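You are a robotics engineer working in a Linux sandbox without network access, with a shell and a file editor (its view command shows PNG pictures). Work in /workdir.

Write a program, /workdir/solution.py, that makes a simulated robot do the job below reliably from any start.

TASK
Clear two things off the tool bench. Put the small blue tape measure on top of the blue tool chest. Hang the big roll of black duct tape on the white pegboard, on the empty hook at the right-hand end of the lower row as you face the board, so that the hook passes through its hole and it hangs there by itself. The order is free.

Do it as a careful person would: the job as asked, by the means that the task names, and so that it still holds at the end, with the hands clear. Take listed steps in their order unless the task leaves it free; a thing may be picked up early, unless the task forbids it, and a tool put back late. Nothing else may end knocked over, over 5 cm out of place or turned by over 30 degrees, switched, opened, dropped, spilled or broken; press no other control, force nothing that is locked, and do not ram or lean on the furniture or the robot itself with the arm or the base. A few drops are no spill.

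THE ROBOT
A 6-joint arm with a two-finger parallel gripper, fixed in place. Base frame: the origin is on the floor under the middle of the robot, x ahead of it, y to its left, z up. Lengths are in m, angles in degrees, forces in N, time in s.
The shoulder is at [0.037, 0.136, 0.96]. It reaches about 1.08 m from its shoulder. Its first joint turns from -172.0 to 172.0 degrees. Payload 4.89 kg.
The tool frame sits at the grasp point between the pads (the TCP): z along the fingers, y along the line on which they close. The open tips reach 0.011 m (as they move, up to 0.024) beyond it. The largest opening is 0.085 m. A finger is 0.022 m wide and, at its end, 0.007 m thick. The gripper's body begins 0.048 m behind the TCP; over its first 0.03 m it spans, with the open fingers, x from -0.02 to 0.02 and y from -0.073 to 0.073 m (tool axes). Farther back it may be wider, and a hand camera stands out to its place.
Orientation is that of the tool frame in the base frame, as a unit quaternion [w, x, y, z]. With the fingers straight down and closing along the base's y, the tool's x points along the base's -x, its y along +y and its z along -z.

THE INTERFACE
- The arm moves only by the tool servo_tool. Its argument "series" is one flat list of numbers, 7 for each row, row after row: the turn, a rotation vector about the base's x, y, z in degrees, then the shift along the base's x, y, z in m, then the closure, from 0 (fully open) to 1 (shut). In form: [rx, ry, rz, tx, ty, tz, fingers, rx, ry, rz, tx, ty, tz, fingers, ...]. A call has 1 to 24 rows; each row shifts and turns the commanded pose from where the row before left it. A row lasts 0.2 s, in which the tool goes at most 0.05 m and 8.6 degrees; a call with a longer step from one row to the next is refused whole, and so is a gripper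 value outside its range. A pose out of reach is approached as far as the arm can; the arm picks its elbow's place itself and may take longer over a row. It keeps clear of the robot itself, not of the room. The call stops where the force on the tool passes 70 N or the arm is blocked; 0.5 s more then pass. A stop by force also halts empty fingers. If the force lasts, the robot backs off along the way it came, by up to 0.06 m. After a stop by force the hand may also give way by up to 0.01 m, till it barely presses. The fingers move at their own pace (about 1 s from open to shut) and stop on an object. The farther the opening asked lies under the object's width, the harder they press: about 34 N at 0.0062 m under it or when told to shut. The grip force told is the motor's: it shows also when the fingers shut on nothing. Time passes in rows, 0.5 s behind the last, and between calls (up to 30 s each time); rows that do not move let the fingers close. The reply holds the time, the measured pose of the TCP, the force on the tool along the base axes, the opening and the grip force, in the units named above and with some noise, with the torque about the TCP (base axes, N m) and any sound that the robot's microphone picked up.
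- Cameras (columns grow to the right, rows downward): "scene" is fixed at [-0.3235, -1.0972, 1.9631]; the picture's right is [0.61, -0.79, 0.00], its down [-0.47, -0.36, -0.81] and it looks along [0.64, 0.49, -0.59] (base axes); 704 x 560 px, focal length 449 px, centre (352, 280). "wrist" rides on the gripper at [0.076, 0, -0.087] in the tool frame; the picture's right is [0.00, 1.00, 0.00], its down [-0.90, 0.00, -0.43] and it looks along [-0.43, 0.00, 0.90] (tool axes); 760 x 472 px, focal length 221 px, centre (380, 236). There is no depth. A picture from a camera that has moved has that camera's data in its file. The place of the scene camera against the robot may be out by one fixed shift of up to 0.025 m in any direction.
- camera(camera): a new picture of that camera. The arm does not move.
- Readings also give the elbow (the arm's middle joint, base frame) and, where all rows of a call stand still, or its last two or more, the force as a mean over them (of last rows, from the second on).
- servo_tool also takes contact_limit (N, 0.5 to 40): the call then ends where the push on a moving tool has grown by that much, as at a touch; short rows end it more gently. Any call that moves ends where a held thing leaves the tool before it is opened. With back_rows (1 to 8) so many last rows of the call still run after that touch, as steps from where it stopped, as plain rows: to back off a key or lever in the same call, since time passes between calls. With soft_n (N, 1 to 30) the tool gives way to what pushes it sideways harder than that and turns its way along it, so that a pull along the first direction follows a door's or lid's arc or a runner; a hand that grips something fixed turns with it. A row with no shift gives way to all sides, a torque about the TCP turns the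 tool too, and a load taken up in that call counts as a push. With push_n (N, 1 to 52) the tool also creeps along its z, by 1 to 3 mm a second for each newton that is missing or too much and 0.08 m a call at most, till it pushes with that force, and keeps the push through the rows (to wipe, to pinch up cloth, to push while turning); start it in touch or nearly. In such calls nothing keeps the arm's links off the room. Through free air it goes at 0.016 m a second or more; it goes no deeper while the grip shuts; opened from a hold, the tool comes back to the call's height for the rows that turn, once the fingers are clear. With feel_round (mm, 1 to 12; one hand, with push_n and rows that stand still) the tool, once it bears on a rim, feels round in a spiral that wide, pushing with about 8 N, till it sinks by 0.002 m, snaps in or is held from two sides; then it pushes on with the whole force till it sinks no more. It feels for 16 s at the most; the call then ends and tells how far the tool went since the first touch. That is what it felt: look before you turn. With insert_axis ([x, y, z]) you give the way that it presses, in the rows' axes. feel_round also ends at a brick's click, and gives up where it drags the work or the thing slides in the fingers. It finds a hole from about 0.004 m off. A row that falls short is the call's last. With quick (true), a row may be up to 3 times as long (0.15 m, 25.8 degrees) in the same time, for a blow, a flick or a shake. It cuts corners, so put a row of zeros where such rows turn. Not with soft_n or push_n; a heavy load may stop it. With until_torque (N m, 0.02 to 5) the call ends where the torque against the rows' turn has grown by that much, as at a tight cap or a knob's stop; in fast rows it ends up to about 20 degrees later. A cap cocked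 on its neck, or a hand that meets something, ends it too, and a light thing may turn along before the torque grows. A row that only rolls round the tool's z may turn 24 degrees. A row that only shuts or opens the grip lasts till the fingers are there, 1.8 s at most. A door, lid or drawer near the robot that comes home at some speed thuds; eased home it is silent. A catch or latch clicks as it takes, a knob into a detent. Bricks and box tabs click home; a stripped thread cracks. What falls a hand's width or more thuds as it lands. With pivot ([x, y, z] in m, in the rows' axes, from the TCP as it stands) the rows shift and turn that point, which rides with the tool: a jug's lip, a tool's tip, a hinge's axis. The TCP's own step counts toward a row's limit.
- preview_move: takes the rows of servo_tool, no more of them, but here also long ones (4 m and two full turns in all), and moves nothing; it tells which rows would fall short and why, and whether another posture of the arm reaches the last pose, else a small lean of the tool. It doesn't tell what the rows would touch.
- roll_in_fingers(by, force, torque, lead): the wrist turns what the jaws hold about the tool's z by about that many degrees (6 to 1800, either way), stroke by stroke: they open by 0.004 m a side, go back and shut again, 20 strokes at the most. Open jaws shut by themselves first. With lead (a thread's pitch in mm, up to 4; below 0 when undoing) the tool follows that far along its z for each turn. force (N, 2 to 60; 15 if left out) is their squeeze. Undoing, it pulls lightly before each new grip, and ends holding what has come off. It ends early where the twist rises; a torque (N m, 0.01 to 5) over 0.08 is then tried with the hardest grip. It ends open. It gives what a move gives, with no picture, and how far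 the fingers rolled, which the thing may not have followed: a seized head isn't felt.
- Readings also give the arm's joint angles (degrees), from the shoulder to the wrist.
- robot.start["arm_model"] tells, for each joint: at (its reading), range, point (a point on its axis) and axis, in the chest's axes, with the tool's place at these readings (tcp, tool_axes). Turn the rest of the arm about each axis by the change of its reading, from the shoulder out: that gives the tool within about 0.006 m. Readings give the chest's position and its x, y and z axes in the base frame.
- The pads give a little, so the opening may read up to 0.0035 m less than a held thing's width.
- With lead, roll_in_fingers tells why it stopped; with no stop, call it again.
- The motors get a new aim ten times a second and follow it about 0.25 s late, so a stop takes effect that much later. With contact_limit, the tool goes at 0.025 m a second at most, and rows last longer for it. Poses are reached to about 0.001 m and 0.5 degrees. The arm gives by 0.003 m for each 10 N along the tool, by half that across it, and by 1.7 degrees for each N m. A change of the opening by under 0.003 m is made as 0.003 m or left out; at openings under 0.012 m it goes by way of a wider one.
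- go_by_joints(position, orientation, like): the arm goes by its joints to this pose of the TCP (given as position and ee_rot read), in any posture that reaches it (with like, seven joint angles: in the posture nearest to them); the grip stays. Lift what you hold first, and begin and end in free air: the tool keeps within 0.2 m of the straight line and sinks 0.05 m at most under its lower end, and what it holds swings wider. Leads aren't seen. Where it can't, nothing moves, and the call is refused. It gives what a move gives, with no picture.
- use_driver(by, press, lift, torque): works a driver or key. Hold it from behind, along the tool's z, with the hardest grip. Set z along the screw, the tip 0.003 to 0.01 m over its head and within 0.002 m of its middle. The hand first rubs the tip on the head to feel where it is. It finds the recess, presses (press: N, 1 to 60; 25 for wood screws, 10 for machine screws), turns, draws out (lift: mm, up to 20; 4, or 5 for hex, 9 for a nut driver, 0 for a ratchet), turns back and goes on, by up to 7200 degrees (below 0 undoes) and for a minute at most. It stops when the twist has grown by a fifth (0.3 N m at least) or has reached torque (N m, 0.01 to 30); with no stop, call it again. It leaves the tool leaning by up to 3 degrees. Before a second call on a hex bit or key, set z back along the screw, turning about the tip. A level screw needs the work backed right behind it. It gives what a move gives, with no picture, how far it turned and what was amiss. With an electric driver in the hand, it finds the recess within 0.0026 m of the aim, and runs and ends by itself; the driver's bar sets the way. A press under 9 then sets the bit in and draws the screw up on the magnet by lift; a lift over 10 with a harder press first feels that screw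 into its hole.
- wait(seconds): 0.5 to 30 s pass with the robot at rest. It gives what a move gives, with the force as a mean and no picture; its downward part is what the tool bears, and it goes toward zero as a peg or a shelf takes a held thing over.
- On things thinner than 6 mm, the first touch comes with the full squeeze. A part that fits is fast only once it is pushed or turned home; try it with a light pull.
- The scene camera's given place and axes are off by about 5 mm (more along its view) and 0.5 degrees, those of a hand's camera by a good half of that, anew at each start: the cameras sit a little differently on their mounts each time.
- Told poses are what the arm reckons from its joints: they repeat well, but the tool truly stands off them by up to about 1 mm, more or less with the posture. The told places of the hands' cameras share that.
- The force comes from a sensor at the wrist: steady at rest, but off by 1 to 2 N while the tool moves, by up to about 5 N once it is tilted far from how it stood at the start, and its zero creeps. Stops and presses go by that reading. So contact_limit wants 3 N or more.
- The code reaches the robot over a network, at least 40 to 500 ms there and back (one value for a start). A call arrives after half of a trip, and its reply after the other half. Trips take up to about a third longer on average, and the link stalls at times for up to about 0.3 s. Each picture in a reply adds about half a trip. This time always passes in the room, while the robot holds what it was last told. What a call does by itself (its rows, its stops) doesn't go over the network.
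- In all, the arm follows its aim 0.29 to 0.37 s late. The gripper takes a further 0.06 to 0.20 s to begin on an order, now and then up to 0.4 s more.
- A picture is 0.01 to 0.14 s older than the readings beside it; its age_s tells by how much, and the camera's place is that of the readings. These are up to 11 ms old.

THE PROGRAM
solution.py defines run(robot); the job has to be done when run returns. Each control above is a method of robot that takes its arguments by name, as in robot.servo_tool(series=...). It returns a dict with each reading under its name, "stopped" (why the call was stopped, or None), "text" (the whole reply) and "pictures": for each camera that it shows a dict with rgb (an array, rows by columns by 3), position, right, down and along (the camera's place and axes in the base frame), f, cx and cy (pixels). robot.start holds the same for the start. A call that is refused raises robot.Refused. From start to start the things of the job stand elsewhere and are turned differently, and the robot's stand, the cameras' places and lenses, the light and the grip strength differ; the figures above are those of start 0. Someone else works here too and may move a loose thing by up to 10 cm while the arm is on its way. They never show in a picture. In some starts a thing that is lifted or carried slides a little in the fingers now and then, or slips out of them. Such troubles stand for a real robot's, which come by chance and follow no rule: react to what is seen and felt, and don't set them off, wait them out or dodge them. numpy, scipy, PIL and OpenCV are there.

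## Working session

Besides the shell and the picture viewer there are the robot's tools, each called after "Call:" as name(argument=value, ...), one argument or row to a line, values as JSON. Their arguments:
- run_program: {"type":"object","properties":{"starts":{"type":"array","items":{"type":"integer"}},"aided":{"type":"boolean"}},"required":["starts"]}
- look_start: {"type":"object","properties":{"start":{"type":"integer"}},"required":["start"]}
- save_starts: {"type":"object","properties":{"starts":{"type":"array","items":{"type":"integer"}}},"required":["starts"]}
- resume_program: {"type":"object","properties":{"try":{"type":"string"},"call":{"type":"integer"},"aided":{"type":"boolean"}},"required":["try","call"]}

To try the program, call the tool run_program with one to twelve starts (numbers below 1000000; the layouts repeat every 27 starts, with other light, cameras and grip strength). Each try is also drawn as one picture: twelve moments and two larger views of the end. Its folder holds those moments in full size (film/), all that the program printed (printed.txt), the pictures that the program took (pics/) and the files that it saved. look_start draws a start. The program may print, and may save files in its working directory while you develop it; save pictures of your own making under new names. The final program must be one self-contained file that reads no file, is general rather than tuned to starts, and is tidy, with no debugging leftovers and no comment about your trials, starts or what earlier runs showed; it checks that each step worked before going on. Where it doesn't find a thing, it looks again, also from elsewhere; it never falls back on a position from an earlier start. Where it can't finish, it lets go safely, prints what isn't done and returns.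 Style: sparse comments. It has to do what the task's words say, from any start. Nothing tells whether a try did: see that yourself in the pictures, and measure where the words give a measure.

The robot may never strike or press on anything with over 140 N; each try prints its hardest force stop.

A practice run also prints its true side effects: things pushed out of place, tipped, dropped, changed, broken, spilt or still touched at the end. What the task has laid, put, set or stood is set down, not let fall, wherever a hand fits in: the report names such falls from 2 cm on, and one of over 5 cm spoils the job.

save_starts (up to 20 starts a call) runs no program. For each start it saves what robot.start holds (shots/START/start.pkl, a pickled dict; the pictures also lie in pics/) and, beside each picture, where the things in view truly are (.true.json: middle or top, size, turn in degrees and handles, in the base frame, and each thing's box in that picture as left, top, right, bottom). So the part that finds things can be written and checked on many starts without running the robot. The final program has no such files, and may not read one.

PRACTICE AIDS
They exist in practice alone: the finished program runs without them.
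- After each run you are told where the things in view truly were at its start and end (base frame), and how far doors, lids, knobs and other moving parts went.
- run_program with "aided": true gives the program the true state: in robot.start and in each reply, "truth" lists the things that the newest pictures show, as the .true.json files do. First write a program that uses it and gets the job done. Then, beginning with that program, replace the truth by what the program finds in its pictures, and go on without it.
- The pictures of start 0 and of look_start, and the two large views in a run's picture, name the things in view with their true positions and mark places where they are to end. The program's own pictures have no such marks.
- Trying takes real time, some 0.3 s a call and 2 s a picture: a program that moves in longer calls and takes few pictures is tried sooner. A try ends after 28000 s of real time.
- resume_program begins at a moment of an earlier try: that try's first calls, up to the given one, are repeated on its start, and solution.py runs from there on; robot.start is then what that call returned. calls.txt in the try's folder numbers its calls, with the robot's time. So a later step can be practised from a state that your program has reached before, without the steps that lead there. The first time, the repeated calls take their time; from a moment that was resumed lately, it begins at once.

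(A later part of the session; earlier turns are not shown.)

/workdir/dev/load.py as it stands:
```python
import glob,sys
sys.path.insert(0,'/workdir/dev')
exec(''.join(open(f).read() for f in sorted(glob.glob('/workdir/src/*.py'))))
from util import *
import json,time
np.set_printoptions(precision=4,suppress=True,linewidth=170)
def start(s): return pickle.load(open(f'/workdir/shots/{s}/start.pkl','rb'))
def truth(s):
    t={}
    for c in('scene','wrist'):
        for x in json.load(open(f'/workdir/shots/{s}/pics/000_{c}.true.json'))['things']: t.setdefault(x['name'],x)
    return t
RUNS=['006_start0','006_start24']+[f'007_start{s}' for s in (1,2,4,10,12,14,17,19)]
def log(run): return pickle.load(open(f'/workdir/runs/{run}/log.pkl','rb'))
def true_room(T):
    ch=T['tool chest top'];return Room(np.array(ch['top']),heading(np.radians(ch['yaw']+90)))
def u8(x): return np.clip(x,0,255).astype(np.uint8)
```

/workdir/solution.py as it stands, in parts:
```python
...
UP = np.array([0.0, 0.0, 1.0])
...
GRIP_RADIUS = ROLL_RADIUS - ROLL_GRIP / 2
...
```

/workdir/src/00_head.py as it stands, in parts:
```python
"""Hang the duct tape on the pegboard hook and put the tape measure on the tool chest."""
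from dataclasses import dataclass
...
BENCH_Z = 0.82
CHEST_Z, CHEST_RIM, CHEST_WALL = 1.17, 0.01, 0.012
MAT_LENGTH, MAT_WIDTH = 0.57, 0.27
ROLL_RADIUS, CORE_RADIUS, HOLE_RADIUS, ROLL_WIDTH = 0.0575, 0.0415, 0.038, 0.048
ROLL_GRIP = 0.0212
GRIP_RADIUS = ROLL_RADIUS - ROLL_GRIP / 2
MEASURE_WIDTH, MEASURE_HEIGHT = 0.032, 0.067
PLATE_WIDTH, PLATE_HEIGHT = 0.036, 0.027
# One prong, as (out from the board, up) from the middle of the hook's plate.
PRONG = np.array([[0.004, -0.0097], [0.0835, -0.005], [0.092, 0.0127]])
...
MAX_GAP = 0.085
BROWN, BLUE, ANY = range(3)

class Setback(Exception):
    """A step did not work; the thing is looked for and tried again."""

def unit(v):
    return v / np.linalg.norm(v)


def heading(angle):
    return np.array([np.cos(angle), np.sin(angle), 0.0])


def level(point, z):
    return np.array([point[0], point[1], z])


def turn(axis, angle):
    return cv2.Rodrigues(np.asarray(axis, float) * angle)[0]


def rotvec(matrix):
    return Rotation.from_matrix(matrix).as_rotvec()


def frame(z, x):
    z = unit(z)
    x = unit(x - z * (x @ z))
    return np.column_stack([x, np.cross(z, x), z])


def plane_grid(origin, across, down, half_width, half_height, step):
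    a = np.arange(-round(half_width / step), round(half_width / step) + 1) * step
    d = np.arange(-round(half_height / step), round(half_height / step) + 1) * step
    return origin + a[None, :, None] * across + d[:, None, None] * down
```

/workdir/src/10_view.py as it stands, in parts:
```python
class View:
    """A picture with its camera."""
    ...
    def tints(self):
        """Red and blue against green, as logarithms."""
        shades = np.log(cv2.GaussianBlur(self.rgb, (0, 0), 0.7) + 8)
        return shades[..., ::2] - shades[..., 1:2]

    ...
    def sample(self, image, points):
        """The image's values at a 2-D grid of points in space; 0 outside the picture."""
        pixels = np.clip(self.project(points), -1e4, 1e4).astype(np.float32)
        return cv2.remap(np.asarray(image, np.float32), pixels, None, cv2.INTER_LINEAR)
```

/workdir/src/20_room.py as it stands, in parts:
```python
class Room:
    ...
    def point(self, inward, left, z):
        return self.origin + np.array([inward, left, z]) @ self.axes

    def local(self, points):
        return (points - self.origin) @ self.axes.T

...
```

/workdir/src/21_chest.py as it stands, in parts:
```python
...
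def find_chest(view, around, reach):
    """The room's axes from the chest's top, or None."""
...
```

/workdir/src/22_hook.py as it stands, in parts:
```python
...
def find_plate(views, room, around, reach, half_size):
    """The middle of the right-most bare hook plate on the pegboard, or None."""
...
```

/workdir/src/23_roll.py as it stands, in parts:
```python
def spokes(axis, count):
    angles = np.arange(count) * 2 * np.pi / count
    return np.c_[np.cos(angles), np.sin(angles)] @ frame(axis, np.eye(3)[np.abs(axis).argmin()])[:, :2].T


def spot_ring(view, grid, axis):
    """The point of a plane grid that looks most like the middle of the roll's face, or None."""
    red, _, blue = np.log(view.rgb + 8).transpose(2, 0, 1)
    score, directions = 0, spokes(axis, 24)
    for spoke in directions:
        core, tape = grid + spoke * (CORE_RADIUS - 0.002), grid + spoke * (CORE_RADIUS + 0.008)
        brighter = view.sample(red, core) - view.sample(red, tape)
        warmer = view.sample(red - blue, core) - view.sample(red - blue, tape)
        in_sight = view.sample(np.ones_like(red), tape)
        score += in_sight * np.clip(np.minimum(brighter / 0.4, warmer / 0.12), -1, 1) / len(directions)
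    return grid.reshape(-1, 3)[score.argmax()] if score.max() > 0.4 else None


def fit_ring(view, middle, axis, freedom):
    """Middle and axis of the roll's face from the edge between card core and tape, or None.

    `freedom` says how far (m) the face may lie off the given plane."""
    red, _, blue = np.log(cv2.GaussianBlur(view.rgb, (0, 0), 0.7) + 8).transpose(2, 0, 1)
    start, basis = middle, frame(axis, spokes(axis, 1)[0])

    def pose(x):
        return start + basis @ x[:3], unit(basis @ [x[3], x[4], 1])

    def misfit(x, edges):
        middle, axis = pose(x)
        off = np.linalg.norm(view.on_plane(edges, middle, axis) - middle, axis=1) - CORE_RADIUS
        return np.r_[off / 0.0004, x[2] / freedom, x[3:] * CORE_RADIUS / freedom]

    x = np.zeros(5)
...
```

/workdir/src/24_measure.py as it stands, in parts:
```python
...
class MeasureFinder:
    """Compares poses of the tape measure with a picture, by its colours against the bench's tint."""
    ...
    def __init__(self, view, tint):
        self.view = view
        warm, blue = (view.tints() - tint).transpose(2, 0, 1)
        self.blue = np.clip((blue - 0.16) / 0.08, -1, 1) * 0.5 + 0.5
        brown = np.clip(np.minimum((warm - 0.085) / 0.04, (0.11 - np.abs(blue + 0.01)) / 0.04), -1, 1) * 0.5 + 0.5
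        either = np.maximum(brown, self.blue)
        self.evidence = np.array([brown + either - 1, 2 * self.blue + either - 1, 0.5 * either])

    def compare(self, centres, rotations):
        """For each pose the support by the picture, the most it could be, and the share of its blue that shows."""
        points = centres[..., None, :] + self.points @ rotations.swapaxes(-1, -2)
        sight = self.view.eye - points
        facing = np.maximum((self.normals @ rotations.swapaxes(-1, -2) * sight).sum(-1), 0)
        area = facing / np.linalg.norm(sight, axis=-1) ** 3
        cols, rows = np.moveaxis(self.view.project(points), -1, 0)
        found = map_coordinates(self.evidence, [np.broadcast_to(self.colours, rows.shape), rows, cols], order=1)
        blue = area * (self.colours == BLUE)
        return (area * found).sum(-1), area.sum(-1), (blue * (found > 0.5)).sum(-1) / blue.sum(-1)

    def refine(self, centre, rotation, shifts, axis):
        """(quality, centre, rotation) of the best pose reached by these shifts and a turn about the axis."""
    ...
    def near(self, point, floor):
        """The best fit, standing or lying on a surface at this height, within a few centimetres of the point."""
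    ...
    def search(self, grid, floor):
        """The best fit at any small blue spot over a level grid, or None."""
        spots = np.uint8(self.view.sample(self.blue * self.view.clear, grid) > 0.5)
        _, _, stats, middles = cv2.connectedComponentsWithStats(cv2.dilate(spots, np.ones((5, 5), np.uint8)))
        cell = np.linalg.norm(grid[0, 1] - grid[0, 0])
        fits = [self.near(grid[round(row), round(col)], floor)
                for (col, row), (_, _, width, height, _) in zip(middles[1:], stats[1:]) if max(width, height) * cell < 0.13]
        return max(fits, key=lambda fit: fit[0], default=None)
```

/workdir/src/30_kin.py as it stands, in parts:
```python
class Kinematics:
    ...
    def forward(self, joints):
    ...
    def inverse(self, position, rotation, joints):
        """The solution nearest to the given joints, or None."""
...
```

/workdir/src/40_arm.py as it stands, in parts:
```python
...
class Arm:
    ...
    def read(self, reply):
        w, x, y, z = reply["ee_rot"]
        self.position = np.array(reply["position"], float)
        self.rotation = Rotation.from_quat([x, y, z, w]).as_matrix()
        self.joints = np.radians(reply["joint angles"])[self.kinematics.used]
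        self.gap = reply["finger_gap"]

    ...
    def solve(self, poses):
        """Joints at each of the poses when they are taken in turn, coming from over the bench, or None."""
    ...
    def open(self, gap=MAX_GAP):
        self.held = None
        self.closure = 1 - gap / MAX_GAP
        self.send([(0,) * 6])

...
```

```bash
cd /workdir; cat > dev/t10.py <<'E'
exec(open('/workdir/dev/load.py').read())
class Fake:
    def __init__(s,st): s.start=st
for s in range(27):
    st=start(s);T=truth(s);arm=Arm(Fake(st));room=arm.room=true_room(T);n=room.inward
    if s==0: print(np.degrees(arm.kinematics.limits).round().tolist(),arm.kinematics.points)
    plate=room.point(.193,.291,1.607)
    d=unit(plate-arm.kinematics.points[1]);out=[]
    for lean in(0,3,6,9,12):
        R=turn(unit(np.cross(n,d)),np.radians(lean))@room.facing
        mid=np.array([0,-GRIP_RADIUS,.010])
        P=[(plate-o*n+u*UP-R@mid,R) for o,u in((.15,-.008),(.05,-.008),(.046,-.04))]
        q=arm.solve(P)
        out.append(None if q is None else (round(np.degrees(q[1][2])),round(np.degrees(min(map(arm.kinematics.margin,q))))))
    print(s,room.local(np.array([.037,.136,0]))[:2].round(2),round(np.degrees(np.arctan2(n[1],n[0]))),room.local(arm.position)[:2].round(2),out)
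E
python3 dev/t10.py
```

```text
[[-170.0, 170.0], [-95.0, 112.0], [2.0, 164.0], [-66.0, 273.0], [-170.0, 170.0], [-175.0, 175.0]] [[0.06   0.0002 0.96  ]
 [0.0374 0.1363 0.96  ]
 [0.0507 0.0058 1.3849]
 [0.4279 0.0684 1.4713]
 [0.4071 0.1937 1.4713]
 [0.5057 0.2101 1.3712]]
0 [-0.86  0.48] -45 [-0.58  0.87] [(24, 22), (25, 23), (25, 23), (25, 23), (24, 22)]
1 [-0.85  0.38] -45 [-0.47  0.66] [(29, 27), (30, 28), (30, 28), (30, 28), (29, 27)]
2 [-0.85  0.53] -45 [-0.54  0.89] [(18, 16), (19, 17), (20, 18), (20, 18), (19, 17)]
3 [-0.85  0.53] -45 [-0.55  0.89] [(18, 16), (19, 17), (20, 18), (20, 18), (19, 17)]
4 [-0.75  0.5 ] 0 [-0.27  0.5 ] [(35, 33), (36, 34), (36, 34), (36, 34), (35, 33)]
5 [-0.86  0.48] -45 [-0.56  0.86] [(24, 22), (25, 23), (25, 23), (25, 23), (24, 22)]
6 [-0.85  0.53] -45 [-0.56  0.9 ] [(18, 16), (19, 17), (20, 18), (20, 18), (19, 17)]
7 [-0.75  0.55] 0 [-0.28  0.49] [(32, 30), (33, 31), (33, 31), (33, 31), (33, 31)]
8 [-0.86  0.48] -45 [-0.58  0.87] [(24, 22), (25, 23), (25, 23), (25, 23), (24, 22)]
9 [-0.86  0.48] -45 [-0.66  0.77] [(24, 22), (25, 23), (25, 23), (25, 23), (24, 22)]
10 [-0.86  0.48] -45 [-0.57  0.86] [(24, 22), (25, 23), (25, 23), (25, 23), (24, 22)]
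11 [-0.85  0.43] -45 [-0.45  0.68] [(28, 26), (29, 27), (29, 27), (29, 27), (28, 26)]
12 [-0.75  0.5 ] 0 [-0.28  0.44] [(35, 33), (36, 34), (36, 34), (36, 34), (35, 33)]
13 [-0.86  0.48] -45 [-0.66  0.77] [(24, 22), (25, 23), (26, 24), (25, 23), (25, 23)]
14 [-0.86  0.48] -45 [-0.57  0.86] [(24, 22), (25, 23), (26, 24), (25, 23), (24, 22)]
15 [-0.86  0.48] -45 [-0.57  0.86] [(24, 22), (25, 23), (25, 23), (25, 23), (24, 22)]
16 [-0.86  0.48] -45 [-0.57  0.86] [(24, 22), (25, 23), (26, 24), (25, 23), (24, 22)]
17 [-0.66  0.43] 45 [-0.41  0.03] [(29, 27), (29, 27), (30, 28), (29, 27), (28, 26)]
18 [-0.85  0.43] -45 [-0.46  0.69] [(28, 26), (29, 27), (29, 27), (29, 27), (28, 26)]
19 [-0.85  0.43] -45 [-0.44  0.67] [(28, 26), (29, 27), (29, 27), (29, 27), (28, 26)]
20 [-0.86  0.48] -45 [-0.64  0.75] [(24, 22), (25, 23), (26, 24), (25, 23), (24, 22)]
21 [-0.86  0.48] -45 [-0.57  0.86] [(24, 22), (25, 23), (26, 24), (25, 23), (24, 22)]
22 [-0.86  0.48] -45 [-0.66  0.77] [(24, 22), (25, 23), (25, 23), (25, 23), (24, 22)]
23 [-0.86  0.48] -45 [-0.56  0.85] [(24, 22), (25, 23), (25, 23), (25, 23), (24, 22)]
24 [-0.91  0.48] -45 [-0.71  0.77] [None, None, None, None, None]
25 [-0.85  0.53] -45 [-0.56  0.9 ] [(18, 16), (20, 18), (20, 18), (20, 18), (19, 17)]
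26 [-0.86  0.48] -45 [-0.57  0.86] [(24, 22), (25, 23), (26, 24), (25, 23), (24, 22)]
```

```bash
cd /workdir; cat > dev/t11.py <<'E'
exec(open('/workdir/dev/load.py').read())
class Fake:
    def __init__(s,st): s.start=st
st=start(24);T=truth(24);arm=Arm(Fake(st));room=arm.room=true_room(T);n=room.inward
plate=room.point(.193,.291,1.607)
q0=arm.solve([(plate-.2*n-.05*UP,room.facing)])[0];print(np.degrees(q0))
def reach(R,depth,u):
    mid=np.array([0,-GRIP_RADIUS,.024-depth]);q=q0
    for o in np.arange(.2,0,-.001):
        q=arm.kinematics.inverse(plate-o*n+u*UP-R@mid,R,q)
        if q is None or q[2]<np.radians(6): return round((o+.024)*1000)
for clock in(-45,-25,0,25,45):
  print('clock',clock)
  for pitch in(-6,0,6,12):
    print('  pitch',pitch,[reach(turn(UP,np.radians(yaw))@turn(-room.left,np.radians(pitch))@turn(n,np.radians(clock))@room.facing,.014,-.010) for yaw in(-15,-10,-5,0,5,10,15)])
print([reach(room.facing,.014,u) for u in(-.005,-.01,-.016,-.03,-.04)])
E
python3 dev/t11.py
```

```text
[-70.539   22.1282  52.6069 164.7302  64.4622 -90.0019]
clock -45
  pitch -6 [115, 116, 120, 126, 135, 146, 159]
  pitch 0 [106, 107, 111, 117, 127, 138, 152]
  pitch 6 [102, 103, 107, 114, 124, 137, 152]
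  pitch 12 [103, 105, 109, 117, 127, 141, 157]
clock -25
  pitch -6 [109, 108, 110, 114, 121, 131, 142]
  pitch 0 [101, 100, 102, 107, 115, 125, 137]
  pitch 6 [99, 98, 101, 106, 114, 125, 138]
  pitch 12 [101, 101, 104, 110, 118, 130, 144]
clock 0
  pitch -6 [108, 105, 105, 107, 111, 119, 128]
  pitch 0 [101, 98, 98, 100, 105, 113, 123]
  pitch 6 [99, 97, 97, 99, 105, 113, 125]
  pitch 12 [103, 100, 101, 104, 110, 119, 131]
clock 25
  pitch -6 [116, 111, 108, 108, 110, 115, 122]
  pitch 0 [108, 103, 101, 101, 103, 109, 117]
  pitch 6 [106, 101, 99, 99, 102, 108, 117]
  pitch 12 [109, 104, 102, 102, 106, 113, 122]
clock 45
  pitch -6 [128, 121, 117, 115, 116, 119, 124]
  pitch 0 [119, 112, 108, 106, 107, 111, 117]
  pitch 6 [115, 108, 104, 103, 104, 109, 116]
  pitch 12 [116, 109, 106, 105, 107, 112, 120]
[104, 100, 96, 86, 79]
```

```bash
cd /workdir; python3 - <<'E'
p='/workdir/src/23_roll.py';s=open(p).read()
s=s.replace("    start, basis = middle, frame(axis, spokes(axis, 1)[0])\n","    start, basis = middle, frame(axis, spokes(axis, 1)[0])\n    noise = max(0.0004, 0.3 * np.linalg.norm(middle - view.eye) / view.focal)\n").replace("off / 0.0004","off / noise")
open(p,'w').write(s)
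E
cat > dev/t12.py <<'E'
exec(open('/workdir/dev/load.py').read().replace("sorted(glob.glob('/workdir/src/*.py'))))","sorted(glob.glob('/workdir/src/*.py'))).replace('    return grid.reshape(-1, 3)[score','    DBG[\"s\"]=score;return grid.reshape(-1, 3)[score').replace('    return pose(x) if (','    DBG.update(n=(np.abs(misfit(x, edges)[:-3]) < 2.5).sum(),edges=edges);return pose(x) if ('))"))
DBG={}
for run in RUNS:
    L=log(run);tint=None;s=run+' '
    for i,(name,pic,T,p,R,gap) in enumerate(L):
        room=true_room(T);n=room.inward;t=T['duct tape'];c=np.array(t['centre']);v=View(pic,True)
        if tint is None: tint=np.median(v.sample(v.tints(),plane_grid(room.point(-.33,.6,.82),room.left,n,.3,.12,.005)).reshape(-1,2),0)
        if name=='over' and(i==0 or L[i-1][0]=='hung'):
            q=spot_ring(v,plane_grid(room.point(-.27,.5,.868),room.left,n,.8,.26,.0025),UP);DBG['n']=0
            r=fit_ring(v,q,UP,.005)
            s+=f"| {i==0} {DBG['s'].max():.2f} n={DBG['n']} "+('' if r is None else f"{((r[0]-c-.024*UP)*1000).round()} {np.degrees(np.arccos(r[1][2])):.0f}")
        if name=='chest':
            g=np.array([[room.point(-.15,b,1.165) for b in np.linspace(-.1,.1,20)]+[room.point(a,.3,1.1) for a in np.linspace(-.1,.1,20)]+[room.point(.143,b,1.172) for b in np.linspace(-.2,0,20)]])
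            x=v.sample(v.tints()-tint,g)[0];s+=f' chest {np.median(x[:20],0).round(2)} {np.median(x[40:],0).round(2)}'
    print(s)
E
python3 dev/t12.py
```

```text
006_start0 | True 1.00 n=90 [ 5.  3. 26.] 13 chest [-0.44  0.3 ] [-0.49  0.28]
006_start24 | True 1.00 n=90 [ 1.  2. 16.] 15 chest [-0.44  0.29] [-0.46  0.29]| False 0.50 n=49 [ 447.  874. -718.] 18
007_start1 | True 1.00 n=90 [-2.  5. 16.] 3 chest [-0.41  0.28] [-0.36  0.26]| False 0.55 n=56 [ 409.  872. -699.] 21
007_start2 | True 1.00 n=90 [ 1.  3. 21.] 4 chest [-0.51  0.31] [-0.49  0.32]
007_start4 | True 1.00 n=90 [-2.  0. 26.] 4 chest [-0.47  0.29] [-0.5   0.29]| False 0.49 n=56 [-319.  905. -699.] 21
007_start10 | True 1.00 n=90 [-3.  2. 17.] 5 chest [-0.48  0.3 ] [-0.44  0.3 ]| False 0.55 n=58 [ 415.  871. -696.] 22
007_start12 | True 1.00 n=90 [ 1.  2. 22.] 3 chest [-0.42  0.28] [-0.4   0.28]| False 0.43 n=53 [-324.  910. -700.] 21
007_start14 | True 1.00 n=90 [ 1. -2. 20.] 5 chest [-0.44  0.29] [-0.45  0.28]| False 0.54 n=53 [ 405.  863. -698.] 22
007_start17 | True 1.00 n=90 [-3. -1. 29.] 5 chest [-0.49  0.3 ] [-0.39  0.25]| False 0.60 n=53 [-868.  406. -693.] 22
007_start19 | True 1.00 n=90 [ 1. -0. 20.] 6 chest [-0.5   0.32] [-0.45  0.31]| False 0.56 n=58 [ 421.  876. -707.] 24
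```

```bash
cd /workdir; python3 - <<'E'
p='/workdir/src/23_roll.py';s=open(p).read()
s=s.replace("    noise = max(0.0004, 0.3 * np.linalg.norm(middle - view.eye) / view.focal)\n","").replace("off / noise","off / 0.0004")
s=s.replace("def spot_ring(view, grid, axis):","def spot_ring(view, grid, axis, least):").replace("score.max() > 0.4 else","score.max() > least else")
s=s.replace('''def fit_ring(view, middle, axis, freedom):
    """Middle and axis of the roll's face from the edge between card core and tape, or None.

    `freedom` says how far (m) the face may lie off the given plane."""''','''def fit_ring(view, middle, axis):
    """Middle and axis of the roll's face, from the edge between card core and tape near a guess, or None."""''')
s=s.replace("x[2] / freedom, x[3:] * CORE_RADIUS / freedom]","x[2] / 0.02, x[3:] / 0.5]")
open(p,'w').write(s)
E
cat > src/20_room.py <<'E'
class Room:
    """Axes at the middle of the chest's top: toward the wall, to the left, up from the floor."""

    def __init__(self, chest, inward):
        self.origin = level(chest, 0)
        self.inward, self.left = inward, np.cross(UP, inward)
        self.axes = np.array([self.inward, self.left, UP])
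        self.down = frame(-UP, -inward)
        self.facing = frame(inward, -self.left)
        self.home = self.point(-0.30, 0.48, CARRY_Z), self.down
        self.loose = {}

    def point(self, inward, left, z):
        return self.origin + np.array([inward, left, z]) @ self.axes

    def local(self, points):
        return (points - self.origin) @ self.axes.T

    def level_grid(self, middle, half_length, half_depth):
        return plane_grid(middle, self.left, self.inward, half_length, half_depth, 0.0025)

    def outlooks(self, *places):
        """Poses at (inward, left, z) with the hand tipped so many degrees from down toward the wall."""
        return [(self.point(*place), turn(self.left, -np.radians(tip)) @ self.down) for *place, tip in places]

    def bench_outlooks(self):
        return self.outlooks((-0.3, 0.48, CARRY_Z, 0), (-0.3, 0.8, 1.2, 0), (-0.36, 0.2, CARRY_Z, -10),
                             (-0.18, 0.52, 1.2, 0), (-0.36, 0.55, 1.1, -10), (-0.36, -0.05, CARRY_Z, -10))

    def chest_outlooks(self):
        return self.outlooks((-0.22, 0.36, 1.42, 28), (-0.12, 0.3, 1.42, 15), (-0.1, 0.12, 1.4, 10))

    def clearance(self, spheres):
        """Least distance from spheres (x, y, z, radius) to the chest, the wall's fittings and loose things."""
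        half = MAT_LENGTH / 2 + 0.02
        low, high = np.array([[(-MAT_WIDTH / 2 - 0.04, -half, 0), (1, half, CHEST_Z + CHEST_RIM)],
                              [(-0.06, half, 0), (1, 3, BENCH_Z + 0.3)],
                              [(0.09, -3, 0), (1, 3, 3)]]).transpose(1, 0, 2)
        centres = self.local(spheres[:, :3])[:, None]
        outside = np.maximum(low - centres, centres - high)
        distances = [np.linalg.norm(np.maximum(outside, 0), axis=2) + np.minimum(outside.max(2), 0)]
        for thing in self.loose.values():
            distances.append(np.linalg.norm(spheres[:, None, :3] - thing[:, :3], axis=2) - thing[:, 3])
        return (np.hstack(distances) - spheres[:, 3:]).min()


E
cat > src/40_arm.py <<'E'
def pose_between(start, end, spin, share):
    (p0, r0), (p1, r1) = start, end
    return p0 + share * (p1 - p0), turn(rotvec(r1 @ r0.T), share) @ r0 @ turn(UP, share * spin)


def steps(poses):
    return [(*np.degrees(rotvec(r1 @ r0.T)), *(p1 - p0)) for (p0, r0), (p1, r1) in zip(poses, poses[1:])]


def backed_off(pose, distance):
    return pose[0] - distance * pose[1][:, 2], pose[1]


def angle_between(first, second):
    return np.linalg.norm(rotvec(second @ first.T))


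@dataclass
class Leg:
    """A straight move, with the extra roll that keeps the last joint in range and the joints on the way."""
    start: tuple
    end: tuple
    spin: float
    joints: np.ndarray


class Arm:
    def __init__(self, robot):
        self.robot, self.kinematics = robot, Kinematics(robot.start)
        self.room = None
        self.closure = 0.0
        self.load = None
        self.read(robot.start)

    def read(self, reply):
        w, x, y, z = reply["ee_rot"]
        self.position = np.array(reply["position"], float)
        self.rotation = Rotation.from_quat([x, y, z, w]).as_matrix()
        self.joints = np.radians(reply["joint angles"])[self.kinematics.used]
        self.gap = reply["finger_gap"]

    @property
    def pose(self):
        return self.position, self.rotation

    @property
    def holding(self):
        return self.load is not None

    def is_at(self, pose, distance, degrees):
        return (np.linalg.norm(pose[0] - self.position) < distance
                and angle_between(self.rotation, pose[1]) < np.radians(degrees))

    def look(self, camera="wrist"):
        return View(self.robot.camera(camera=camera)["pictures"][camera], camera == "wrist")

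    def clearance(self, joints):
        tcp, tool, points, _ = self.kinematics.forward(joints)
        side = self.gap / 2
        hand = [(0, 0, z, 0.047) for z in (-0.1, -0.15, -0.2, -0.26)] + [(0.076, 0, -0.1, 0.03)]
        for s in (-1, 1):
            hand += [(0, s * (side + 0.006), 0.005, 0.012), (0, s * (side + 0.01), -0.025, 0.018),
                     (0, s * 0.05, -0.065, 0.025)]
        hand = np.vstack([hand, self.load]) if self.holding else np.array(hand)
        links = [points[4], points[3], (3 * points[3] + points[2]) / 4, (points[3] + points[2]) / 2]
        return self.room.clearance(np.vstack([placed(hand, (tcp, tool)), np.c_[links, np.full(4, 0.065)]]))

    def plan(self, *poses):
        """The legs through these poses, or None if the joints can't follow."""
        legs, start, joints = [], self.pose, self.joints
        for end in poses:
            count = 2 + int(max(np.linalg.norm(end[0] - start[0]) / 0.05, angle_between(start[1], end[1]) / 0.3))
            path = [joints]
            for share in np.linspace(0, 1, count)[1:]:
                path.append(self.kinematics.inverse(*pose_between(start, end, 0, share), path[-1]))
                if path[-1] is None:
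                    return None
            path = np.array(path)
            spin = -2 * np.pi * np.round(path[-1, 5] / (2 * np.pi))
            path[:, 5] += np.linspace(0, spin, count)
            if min(map(self.kinematics.margin, path[1:])) < 0.03:
                return None
            legs.append(Leg(start, end, spin, path))
            start, joints = end, path[-1]
        return legs

    def series(self, rows):
        return [float(value) for row in rows for value in (*row, self.closure)]

    def allowed(self, legs):
        """Whether the robot itself would go along the legs, clear of its own body."""
        shares = np.linspace(0, 1, 24 // len(legs) + 1)
        rows = [row for leg in legs for row in steps([pose_between(leg.start, leg.end, leg.spin, s) for s in shares])]
        try:
            return not self.robot.preview_move(series=self.series(rows)).get("would fall short")
        except self.robot.Refused:
            return False

    def route(self, goal, *onward):
        """The poses of a clear way to the goal, from which the onward poses are in reach, or None."""
        rise, over = ((level(p, max(p[2], CARRY_Z)), r) for p, r in (self.pose, goal))
        home, tight = self.room.home, []
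        for via in ([], [over], [rise], [home], [rise, over], [home, over], [rise, home], [rise, home, over]):
            legs = self.plan(*via, goal, *onward)
            if legs is None:
                continue
            gaps = [self.clearance(joints) for leg in legs[:len(via) + 1] for joints in leg.joints]
            if min(gaps) < min(0.03, gaps[0], gaps[-1]) - 0.003:
                tight.append((min(gaps), legs, via))
            elif gaps[-1] > 0 and self.allowed(legs):
                return [*via, goal]
        tight.sort(key=lambda option: -option[0])
        return next(([*via, goal] for gap, legs, via in tight if gap > 0.005 and self.allowed(legs)), None)

    def send(self, rows, **options):
        """Runs rows of turn and shift; True if they ended at a touch."""
        reply = self.robot.servo_tool(series=self.series(rows), **options)
        self.read(reply)
        stop = reply["stopped"] or ""
        if self.holding and self.gap < 0.008:
            self.load = None
            raise Setback("it slipped out of the fingers")
        touched = "as much as was asked" in stop
        if stop and not touched:
            raise Setback(stop)
        return touched

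    def move(self, position, rotation=None, speed=0.2, **options):
        end = position, self.rotation if rotation is None else rotation
        legs = self.plan(end)
        spin = legs[0].spin if legs else 0.0
        angle = angle_between(self.rotation, end[1]) + abs(spin)
        count = max(1, int(np.ceil(max(np.linalg.norm(position - self.position) / 0.2, angle / 0.72) / speed)))
        weights = [0.25, 0.5, 0.75] + [1] * (count - 3) + [0.75, 0.5, 0.25] if count > 2 else [1] * count
        poses = [pose_between(self.pose, end, spin, s) for s in np.cumsum([0] + weights) / sum(weights)]
        for first in range(0, len(weights), 24):
            part = poses[first:first + 25]
            if self.send(steps(part), **options):
                return True
            if not self.is_at(part[-1], 0.012, 4):
                raise Setback("the arm fell short of its aim")
        return False

    def feel(self, position, rotation=None, limit=6, speed=0.025):
        """Moves slowly; True if it touched something on the way."""
        return self.move(position, rotation, speed, contact_limit=limit)

    def lower(self, z):
        """Lowers what it holds until it rests, which is expected with the TCP at this height."""
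        if self.position[2] > z + 0.008:
            self.feel(level(self.position, z + 0.006))
        if not self.feel(level(self.position, z - 0.02), limit=4, speed=0.008):
            raise Setback("nothing bore the load")

    def travel(self, goal, *onward):
        """Goes to the goal by a clear way; False, with no move, if there is none."""
        route = self.route(goal, *onward)
        for pose in route or []:
            self.move(*pose, speed=0.15 if self.holding else 0.2)
        return route is not None

    def views(self, poses):
        """Pictures from those of the poses that the hand can get to."""
        return (self.look() for pose in poses if self.travel(pose))

    def open(self, gap=MAX_GAP):
        self.load, self.closure = None, 1 - gap / MAX_GAP
        self.send([(0,) * 6])

    def grasp(self, width, load):
        self.closure = 1.0
        self.send([(0,) * 6] * 2)
        if abs(self.gap - width) > 0.006:
            raise Setback(f"the fingers closed to {self.gap:.3f} m instead of {width:.3f} m")
        self.load = load


E
cat > src/50_things.py <<'E'
@dataclass
class Grip:
    pose: tuple
    width: float
    cost: float = 0.0


class Roll:
    """Its pose is that of its visible face, with z pointing out of it."""

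    name, opening, standoff, leeway = "duct tape", 0.05, 0.075, 0.009
    spheres = np.c_[0.033 * spokes(UP, 8) - UP * ROLL_WIDTH / 2, np.full(8, 0.028)]

    def __init__(self, room):
        self.room = room
        self.depth = GRIP_DEPTHS[0]

    def search(self, view, middle, half_length, half_depth):
        face = spot_ring(view, self.room.level_grid(middle + UP * ROLL_WIDTH, half_length, half_depth), UP, 0.7)
        return None if face is None else (face, frame(UP, self.room.left))

    def sight(self, view, pose, floor):
        face = spot_ring(view, self.room.level_grid(pose[0], 0.13, 0.13), UP, 0.4)
        fit = None if face is None else fit_ring(view, face, UP)
        if fit is None:
            return None
        face, axis = fit
        if axis[2] > np.cos(np.radians(5)) and abs(face[2] - floor - ROLL_WIDTH) < 0.014:
            face, axis = level(face, floor + ROLL_WIDTH), UP
        return face, frame(axis, self.room.left)

    def grips(self, pose):
        """Pinches of the wall, one finger in the hole."""
        face, axis = pose[0], pose[1][:, 2]
        for outward in spokes(UP, 12) @ pose[1].T:
            yield Grip((face + GRIP_RADIUS * outward - self.depth * axis, frame(-axis, np.cross(axis, outward))),
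                       ROLL_GRIP)

    def in_hand(self, view, hand):
        """Its pose in the tool's frame, or None."""
        position, rotation = hand
        for depth, tip in product((self.depth, self.depth - 0.012), np.radians([0, 15, -15])):
            held = rotation @ turn([0, 1, 0], tip)
            fit = fit_ring(view, position + held @ [0, -GRIP_RADIUS, -depth], -held[:, 2])
            if fit:
                return (fit[0] - position) @ rotation, frame(fit[1] @ rotation, np.array([1.0, 0, 0]))
        return None


class Measure:
    """Its pose is that of its middle, with x along the blade and z away from its flat foot."""

    name, opening, standoff, leeway = "tape measure", MAX_GAP, 0.085, 0.012
    spheres = np.array([[0, 0, 0, 0.042]])

    def __init__(self, room, tint):
        self.room, self.tint = room, tint

    def search(self, view, middle, half_length, half_depth):
        grid = self.room.level_grid(middle + UP * 0.04, half_length, half_depth)
        return MeasureFinder(view, self.tint).search(grid, middle[2])

    def sight(self, view, pose, floor):
        quality, *seen = MeasureFinder(view, self.tint).near(pose[0], floor)
        return seen if quality > 0.65 else self.search(view, level(pose[0], floor), 0.15, 0.15)

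    def grips(self, pose):
        """Across the two sides if it stands, from foot to top if it lies."""
        middle, blade, standing = pose[0], pose[1][:, 0], pose[1][2, 2] > 0.5
        for way, tip in product((blade, -blade), np.radians([0, 15, -15, 30, -30] if standing else [0])):
            rotation = frame(-UP * np.cos(tip) - way * np.sin(tip), way)
            yield (Grip((middle, rotation), MEASURE_WIDTH, abs(tip)) if standing
                   else Grip((middle + UP * 0.008, rotation), MEASURE_HEIGHT))

    def in_hand(self, view, hand, gripped):
        """Whether it still sits in the fingers about as it was gripped (its pose in the tool's frame)."""
        position, rotation = hand
        middle, finder = position + rotation @ gripped[0], MeasureFinder(view, self.tint)
        fits = [finder.refine(middle + slid * rotation[:, 2], rotation @ gripped[1], rotation[:, ::2].T, rotation[:, 1])
                for slid in (0, 0.02, 0.04)]
        return max(fits, key=lambda fit: fit[0])

    def shows_on_chest(self, view):
        grid = self.room.level_grid(self.room.point(0, 0, CHEST_Z + 0.03), MAT_LENGTH / 2 - 0.01, MAT_WIDTH / 2 - 0.01)
        blue = view.sample(MeasureFinder(view, self.tint).blue * view.clear, grid) > 0.5
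        return cv2.boxFilter(np.float32(blue), -1, (25, 25), normalize=False).max() * 0.0025 ** 2 > 1.5e-4


E
cat > src/60_job.py <<'E'
class Job:
    def __init__(self, robot):
        self.arm = Arm(robot)
        self.room = self.roll = self.measure = self.plate = None
        self.taken_from = None
        self.bumps = []

    def room_guesses(self):
        arm = self.arm
        yield find_chest(arm.look("scene"), arm.position, 1.2)
        for bearing in np.radians([0, -35, -70, -105, 35, 70]):
            ahead = heading(bearing)
            pose = 0.5 * ahead + 1.5 * UP, frame(0.6 * ahead - UP, -ahead)
            legs = arm.plan(pose)
            if legs and arm.allowed(legs):
                arm.move(*pose)
                yield find_chest(arm.look(), 0.8 * ahead, 0.6)

    def survey(self):
        """Finds the chest, which gives the room's axes, and the two things on the bench."""
        arm = self.arm
        arm.move(level(arm.position, max(arm.position[2], CARRY_Z + 0.04)))
        for guess in filter(None, self.room_guesses()):
            arm.room = guess
            rooms = (find_chest(view, guess.origin, 0.12) for view in arm.views(guess.chest_outlooks()))
            room = arm.room = next(filter(None, rooms), None)
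            if room:
                break
        else:
            raise NotFound("the tool chest was not found")
        view = next(arm.views(room.bench_outlooks()), None)
        if view is None:
            raise NotFound("the bench is out of reach")
        bench = room.level_grid(room.point(-0.32, 0.6, BENCH_Z), 0.3, 0.12)
        tint = np.median(view.sample(view.tints(), bench)[view.sample(view.clear, bench) > 0.99], axis=0)
        self.room, self.roll, self.measure = room, Roll(room), Measure(room, tint)
        for thing in self.roll, self.measure:
            self.on_bench(thing, view)

    def note(self, thing, pose):
        if pose is not None:
            self.room.loose[thing] = placed(thing.spheres, pose)
        return pose

    def on_bench(self, thing, view):
        return self.note(thing, thing.search(view, self.room.point(-0.2, 0.5, BENCH_Z), 0.8, 0.32))

    def find_hook(self):
        arm, room = self.arm, self.room
        places = [(-0.1, 0.36, 1.5), (-0.1, 0.36, 1.62), (-0.05, 0.46, 1.56), (-0.05, 0.26, 1.56)]
        views = []
        for view in arm.views([(room.point(*place), room.facing) for place in places]):
            views.append(view)
            rough = find_plate(views, room, room.point(0.19, 0.35, 1.6), 0.05, 0.3) if len(views) > 1 else None
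            if rough is None:
                continue
            before = rough - 0.19 * room.inward + 0.076 * room.left
            close = list(arm.views([(before + rise * UP, room.facing) for rise in (0.02, -0.07)]))
            self.plate = find_plate(close, room, rough, 0.02, 0.075) if len(close) > 1 else None
            if self.plate is not None:
                return
        raise NotFound("the empty hook was not found")

    def search(self, thing):
        """The thing's pose and the height of what it rests on."""
        for view in self.arm.views(self.room.bench_outlooks()):
            pose = self.on_bench(thing, view)
            if pose is not None:
                for other in set(self.room.loose) - {thing}:
                    self.on_bench(other, view)
                return pose, BENCH_Z
        if thing is self.roll:
            for view in self.arm.views(self.room.chest_outlooks()):
                pose = thing.search(view, self.room.point(0, 0, CHEST_Z), MAT_LENGTH / 2, MAT_WIDTH / 2)
                if pose is not None:
                    return pose, CHEST_Z
        raise NotFound(f"the {thing.name} was not found")

    def ranked_grips(self, thing, pose):
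        arm, ranked = self.arm, []
        for grip in thing.grips(pose):
            legs = arm.plan(backed_off(grip.pose, thing.standoff), grip.pose)
            if legs is None:
                continue
            room = min(0.025, *map(arm.clearance, legs[1].joints))
            margin = min(0.3, *map(arm.kinematics.margin, legs[1].joints))
            turning = abs(legs[0].joints[-1, 5] - arm.joints[5])
            bumps = sum(np.linalg.norm(p - grip.pose[0]) < 0.04 and angle_between(r, grip.pose[1]) < 0.6
                        for p, r in self.bumps)
            if room > -0.008:
                ranked.append((40 * room + 3 * margin - 0.15 * turning - grip.cost - bumps, grip))
        return [grip for _, grip in sorted(ranked, key=lambda option: -option[0])]

    def pick(self, thing):
        """Takes the thing and lifts it; returns its pose in the tool's frame."""
        arm, room = self.arm, self.room
        arm.open(thing.opening)
        pose, floor = self.search(thing)
        room.loose.pop(thing, None)
        for _ in range(6):
            grips = self.ranked_grips(thing, pose)
            grip = next((g for g in grips if arm.is_at(backed_off(g.pose, thing.standoff), 0.015, 10)), None)
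            if grip:
                break
            if not any(arm.travel(backed_off(g.pose, thing.standoff), g.pose) for g in grips):
                self.note(thing, pose)
                raise NotFound(f"the {thing.name} is out of reach")
            pose = thing.sight(arm.look(), pose, floor)
            if pose is None:
                raise Setback("it is no longer where it was")
        else:
            raise Setback("it does not stay in one place")
        arm.move(*backed_off(grip.pose, thing.standoff - 0.01), speed=0.05)
        if arm.feel(*grip.pose):
            self.bumps.append(grip.pose)
            raise Setback("the fingers met something on the way down")
        seen = thing.sight(arm.look(), pose, floor)
        if seen is not None and np.linalg.norm(seen[0] - pose[0]) > 0.025:
            raise Setback("it has moved")
        gripped = (pose[0] - arm.position) @ arm.rotation, arm.rotation.T @ pose[1]
        arm.grasp(grip.width, placed(thing.spheres, gripped))
        self.taken_from = grip.pose
        arm.move(arm.position + 0.09 * UP, speed=0.1)
        inward, left, z = room.local(arm.position)
        if floor == BENCH_Z:
            arm.travel((room.point(np.clip(inward, -0.38, -0.28), np.clip(left, 0.42, 0.7), CARRY_Z), arm.rotation))
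        return gripped

    def at_hook(self, held, out, up):
        """The hand's pose that holds the roll square to the board with its face so far out from the plate and up."""
        room = self.room
        rotation = room.facing @ np.diag([1, -1, -1]) @ held[1].T
        return self.plate - out * room.inward + up * UP - rotation @ held[0], rotation

    def threading(self, held):
        """The hand's poses before the hook, with the hook through the hole, and just over the prongs.

        At the end of the arm's reach the roll passes lower over the tips and stays farther out."""
        def deepest(up, most):
            poses = (self.at_hook(held, out, up) for out in np.arange(0.07, most, 0.002))
            return next((pose for pose in poses if self.arm.plan(backed_off(pose, 0.07), pose, backed_off(pose, -0.003))), None)

        low = deepest(HANG_HEIGHT + 0.004, PRONG_BEND - 0.002)
        for margin, most in ((0.014, 0.08), (0.01, 0.084), (0.006, PRONG_TIP[0])):
            up = PRONG_TIP[1] + margin - HANG_DROP
            high = deepest(up, most)
            if low and high:
                return self.at_hook(held, 0.16, up), high, low
        return None

    def roll_in_hand(self):
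        held = self.roll.in_hand(self.arm.look(), self.arm.pose)
        if held is None or held[1][2, 2] > -np.cos(np.radians(25)):
            raise Setback("it has slid too far in the fingers")
        return held

    def roll_is_on_hook(self, face):
        inward, left, up = (face - self.plate) @ self.room.axes.T
        return -inward < PRONG_TIP[0] + 0.004 and abs(left) < 0.015 and abs(up - HANG_HEIGHT) < 0.01

    def roll_hangs(self):
        room = self.room
        grid = plane_grid(self.plate - 0.07 * room.inward + HANG_HEIGHT * UP, room.left, UP, 0.03, 0.03, 0.002)
        for view in self.arm.views([(self.plate - out * room.inward - 0.06 * UP, room.facing) for out in (0.19, 0.24)]):
            face = spot_ring(view, grid, room.inward, 0.4)
            fit = None if face is None else fit_ring(view, face, -room.inward)
            if fit and self.roll_is_on_hook(fit[0]):
                return True
        return False

    def hang_roll(self):
        arm, roll = self.arm, self.roll
        if self.plate is None:
            self.find_hook()
        for roll.depth in GRIP_DEPTHS:
            held = np.array([0, -GRIP_RADIUS, -roll.depth]), np.diag([1.0, -1, -1])
            if self.threading(held):
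                break
        self.pick(roll)
        if not arm.travel(self.at_hook(held, 0.19, HANG_HEIGHT + 0.03)):
            raise NotFound("the hook is out of reach")
        way = self.threading(self.roll_in_hand())
        if way is None:
            raise Setback("the hook is out of reach with this grip")
        front, high, low = way
        arm.move(*front, speed=0.08)
        try:
            if arm.feel(*high):
                raise Setback("the roll met the hook")
            arm.feel(*low)
            arm.lower(low[0][2] - 0.004)
            if not self.roll_is_on_hook(arm.position + arm.rotation @ self.roll_in_hand()[0]):
                raise Setback("the roll does not sit on the hook")
        except Setback:
            if arm.holding:
                arm.feel(level(arm.position, high[0][2]))
                arm.feel(*front, limit=12)
            raise
        arm.open(0.04)
        arm.move(arm.position - 0.1 * self.room.inward, speed=0.06)
        if not self.roll_hangs():
            raise Setback("it did not stay on the hook")

    def measure_is_on_chest(self):
        return any(map(self.measure.shows_on_chest, self.arm.views(self.room.chest_outlooks())))

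    def place_measure(self):
        arm, room = self.arm, self.room
        gripped = self.pick(self.measure)
        quality, middle, rotation = self.measure.in_hand(arm.look(), arm.pose, gripped)
        print("tm in hand", round(quality, 2), ((middle - arm.position) @ arm.rotation - gripped[0]).round(3), np.degrees(angle_between(rotation, arm.rotation @ gripped[1])).round())
        if np.linalg.norm((middle - arm.position) @ arm.rotation - gripped[0]) > 0.025:
            raise Setback("it has slid too far in the fingers")
        position, rotation = self.taken_from
        z, spots = position[2] + CHEST_Z - BENCH_Z, []
        for (inward, left), yaw in product(((-0.03, 0.15), (-0.05, 0.2), (-0.03, 0.08)), np.arange(12) * np.pi / 6):
            rest = room.point(inward, left, z), turn(UP, yaw) @ rotation
            hover = rest[0] + 0.04 * UP, rest[1]
            legs = arm.plan(hover, rest, backed_off(rest, 0.08))
            if legs:
                margin = min(0.3, *(arm.kinematics.margin(leg.joints[-1]) for leg in legs))
                spots.append((3 * margin - abs(left - 0.15) - 0.15 * abs(legs[0].joints[-1, 5] - arm.joints[5]), hover, rest))
        if not any(arm.travel(hover, rest) for _, hover, rest in sorted(spots, key=lambda spot: -spot[0])):
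            raise NotFound("the top of the chest is out of reach")
        arm.lower(z)
        arm.open()
        arm.move(*backed_off(arm.pose, 0.08), speed=0.08)
        if not self.measure_is_on_chest():
            raise Setback("it does not show on the chest")

    def recover(self, opening):
        """Sets a held thing back where it was taken and draws the open hand away."""
        arm = self.arm
        for _ in range(4):
            try:
                if arm.holding:
                    position, rotation = self.taken_from
                    arm.travel((position + 0.08 * UP, rotation))
                    arm.lower(position[2])
                arm.open(opening)
                arm.move(*backed_off(arm.pose, 0.07), speed=0.08)
                return
            except Setback as setback:
                print(f"while letting go: {setback}")
                if not arm.holding and arm.closure < 1:
                    return

    def attempt(self, thing, step, is_done):
        for _ in range(ATTEMPTS):
            try:
                try:
                    step()
                    return True
                except NotFound as setback:
                    print(f"{thing.name}: {setback}")
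                    self.recover(thing.opening)
                    return is_done()
            except Setback as setback:
                print(f"{thing.name}: {setback}")
                self.recover(thing.opening)
        return False


def run(robot):
    job = Job(robot)
    job.survey()
    print(job.attempt(job.roll, job.hang_roll, lambda: job.plate is not None and job.roll_hangs()))
    print(job.attempt(job.measure, job.place_measure, job.measure_is_on_chest))
    job.arm.travel(job.room.home)
E
python3 - <<'E'
p='/workdir/src/00_head.py';s=open(p).read()
a=s.index('# One prong');b=s.index('MAX_GAP')
s=s[:a]+'''# The hook's twin prongs, out from the board and up from the middle of its plate.
PRONG_BEND, PRONG_TIP = 0.0835, (0.092, 0.0127)
# The roll's axis lies HANG_DROP under prongs that touch the top of its hole.
HANG_DROP, HANG_HEIGHT = 0.0344, -0.041

'''+s[b:]
s=s.replace("BROWN, BLUE","CARRY_Z = CHEST_Z + 0.11\nGRIP_DEPTHS = 0.014, 0.008, 0.002, -0.002\nATTEMPTS = 12\nBROWN, BLUE")
s=s.replace('''def unit(v)''','''class NotFound(Setback):
    """Something is out of sight or out of reach from everywhere."""


def unit(v)''')
s=s.replace('''def plane_grid(''','''def placed(spheres, pose):
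    return np.c_[pose[0] + spheres[:, :3] @ pose[1].T, spheres[:, 3]]


def plane_grid(''')
s=s.replace("MEASURE_WIDTH, MEASURE_HEIGHT = 0.032","MEASURE_WIDTH, MEASURE_HEIGHT = 0.033")
open(p,'w').write(s)
p='/workdir/src/24_measure.py';s=open(p).read()
s=s.replace("self.blue = np.clip((blue - 0.16) / 0.08, -1, 1) * 0.5 + 0.5","self.blue = np.clip(np.minimum(blue - 0.16, warm + 0.28) / 0.08, -1, 1) * 0.5 + 0.5")
s=s.replace("/ blue.sum(-1)","/ (blue.sum(-1) + 1e-9)")
s=s.replace('''        return max(fits, key=lambda fit: fit[0], default=None)''','''        quality, *pose = max(fits, key=lambda fit: fit[0], default=[0])
        return pose if quality > 0.6 else None''').replace('"""The best fit at any small blue spot over a level grid, or None."""','"""The pose that fits best at any small blue spot over a level grid, or None."""')
open(p,'w').write(s)
E
cat > dev/spy_tail.py <<'E'


import pickle, sys as _sys
_run = run
class Spy:
    def __init__(s, robot):
        s.robot = robot; s.start = robot.start; s.last = robot.start; s.Refused = robot.Refused; s.log = []; s.out = open('trace.txt', 'w')
        s.T = {t['name']: t for t in robot.start.get('truth', [])}
    def who(s):
        f = _sys._getframe(2); names = []
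        while f and f.f_code.co_name != 'run':
            if not f.f_code.co_name.startswith('<'): names.append(f.f_code.co_name)
            f = f.f_back
        return '/'.join(names[::-1][1 if len(names) > 3 else 0:])
    def servo_tool(s, **kw):
        r = s.robot.servo_tool(**kw); s.last = r
        print(r['time_s'], s.who(), r['position'], 'F', r['contact_force'], 'gap', r['finger_gap'], [round(j) for j in r['joint angles']], (r['stopped'] or '')[:70], r.get('heard', ''), file=s.out, flush=True)
        return r
    def preview_move(s, **kw):
        r = s.robot.preview_move(**kw)
        if r.get('would fall short'): print('  preview', s.who(), r['text'][:150], file=s.out, flush=True)
        return r
    def camera(s, camera):
        r = s.robot.camera(camera=camera); s.T.update({t['name']: t for t in r.get('truth', [])})
        w, x, y, z = s.last['ee_rot']
        s.log.append((s.who(), r['pictures'][camera], dict(s.T), np.array(s.last['position']), Rotation.from_quat([x, y, z, w]).as_matrix(), s.last['finger_gap']))
        print('  shot', len(s.log) - 1, s.who(), [(s.T[k]['centre'], s.T[k]['yaw'], s.T[k]['tilt']) for k in ('duct tape', 'tape measure') if k in s.T], file=s.out, flush=True)
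        return r
def run(robot):
    spy = Spy(robot)
    try: _run(spy)
    finally: pickle.dump(spy.log, open('log.pkl', 'wb'))
E
cat > dev/build.sh <<'E'
#!/bin/bash
cd /workdir; if [ "$1" = final ]; then cat src/*.py > solution.py; else cat src/*.py dev/spy_tail.py $2 > solution.py; fi; python3 -m py_compile solution.py && wc -l solution.py
E
chmod +x dev/build.sh; dev/build.sh; tail -c 60 src/10_view.py | od -c | tail -3; tail -c 30 src/30_kin.py | od -c | tail -3
```

```text
953 solution.py
0000040   ,       N   o   n   e   ,       c   v   2   .   I   N   T   E
0000060   R   _   L   I   N   E   A   R   )  \n  \n  \n
0000074
0000000   i   n   (   )   ,       a   b   s   (   j   o   i   n   t   s
0000020   [   4   ]   )       -       0   .   2   )  \n  \n  \n
0000036
```

Call:
run_program(
  starts=[0,2],
  aided=true,
)

```text
start 0: the program ran to its end; ended at 220 s after 101 calls; force stops 0; side effects: none; picture: runs/009_start0/film.png
truly, at the start (base frame, m): tape measure middle [0.501, -0.129, 0.853], turned 1.0 degrees; tool chest top top [0.301, -0.81, 1.17], turned -135.0 degrees; duct tape middle [0.318, -0.247, 0.844], turned 45.0 degrees; bottom right pegboard hook top [0.603, -0.7, 1.603], turned -135.0 degrees
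truly, at the end (base frame, m): tape measure middle [0.5, -0.126, 0.853], turned 0.0 degrees; tool chest top top [0.301, -0.81, 1.17], turned -135.0 degrees; duct tape middle [0.61, -0.705, 1.567], turned -148.0 degrees; bottom right pegboard hook top [0.603, -0.7, 1.603], turned -135.0 degrees
truly, parts that move: battery charger amps knob turns from 0 (shut) to 270 (open) degrees: 0 at the start, 0 to 0 on the way, 0 at the end; battery charger volts knob turns from 0 (shut) to 270 (open) degrees: 0 at the start, 0 to 0 on the way, 0 at the end; third right seal cabinet drawer slides from 0 (shut) to 125 (open) mm: 0 at the start, 0 to 0 on the way, 0 at the end; second right seal cabinet drawer slides from 0 (shut) to 125 (open) mm: 0 at the start, 0 to 0 on the way, 0 at the end; bottom right seal cabinet drawer slides from 0 (shut) to 125 (open) mm: 0 at the start, 0 to 0 on the way, 0 at the end; battery charger power button slides from 0 (shut) to 2 (open) mm: -0 at the start, -0 to -0 on the way, -0 at the end; top right seal cabinet drawer slides from 0 (shut) to 125 (open) mm: 0 at the start, 0 to 0 on the way, 0 at the end
True
tape measure: it slipped out of the fingers
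tape measure: it slipped out of the fingers
tm in hand 0.99 [0.008 0.    0.017] 7.0
tape measure: the top of the chest is out of reach
while letting go: it slipped out of the fingers
True

start 2: the program ran to its end; ended at 178 s after 73 calls; force stops 0; side effects: none; picture: runs/009_start2/film.png
truly, at the start (base frame, m): tape measure middle [0.33, -0.115, 0.853], turned 36.0 degrees; tool chest top top [0.265, -0.845, 1.17], turned -135.0 degrees; duct tape middle [0.283, -0.283, 0.844], turned 45.0 degrees; bottom right pegboard hook top [0.568, -0.735, 1.603], turned -135.0 degrees
truly, at the end (base frame, m): tape measure middle [0.329, -0.115, 0.853], turned 36.0 degrees; tool chest top top [0.265, -0.845, 1.17], turned -135.0 degrees; duct tape middle [0.575, -0.744, 1.567], turned 60.0 degrees; bottom right pegboard hook top [0.568, -0.735, 1.603], turned -135.0 degrees
truly, parts that move: battery charger amps knob turns from 0 (shut) to 270 (open) degrees: 0 at the start, 0 to 0 on the way, 0 at the end; battery charger volts knob turns from 0 (shut) to 270 (open) degrees: 0 at the start, 0 to 0 on the way, 0 at the end
True
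tm in hand 0.94 [ 0.006 -0.    -0.006] 2.0
tape measure: the top of the chest is out of reach
True
```

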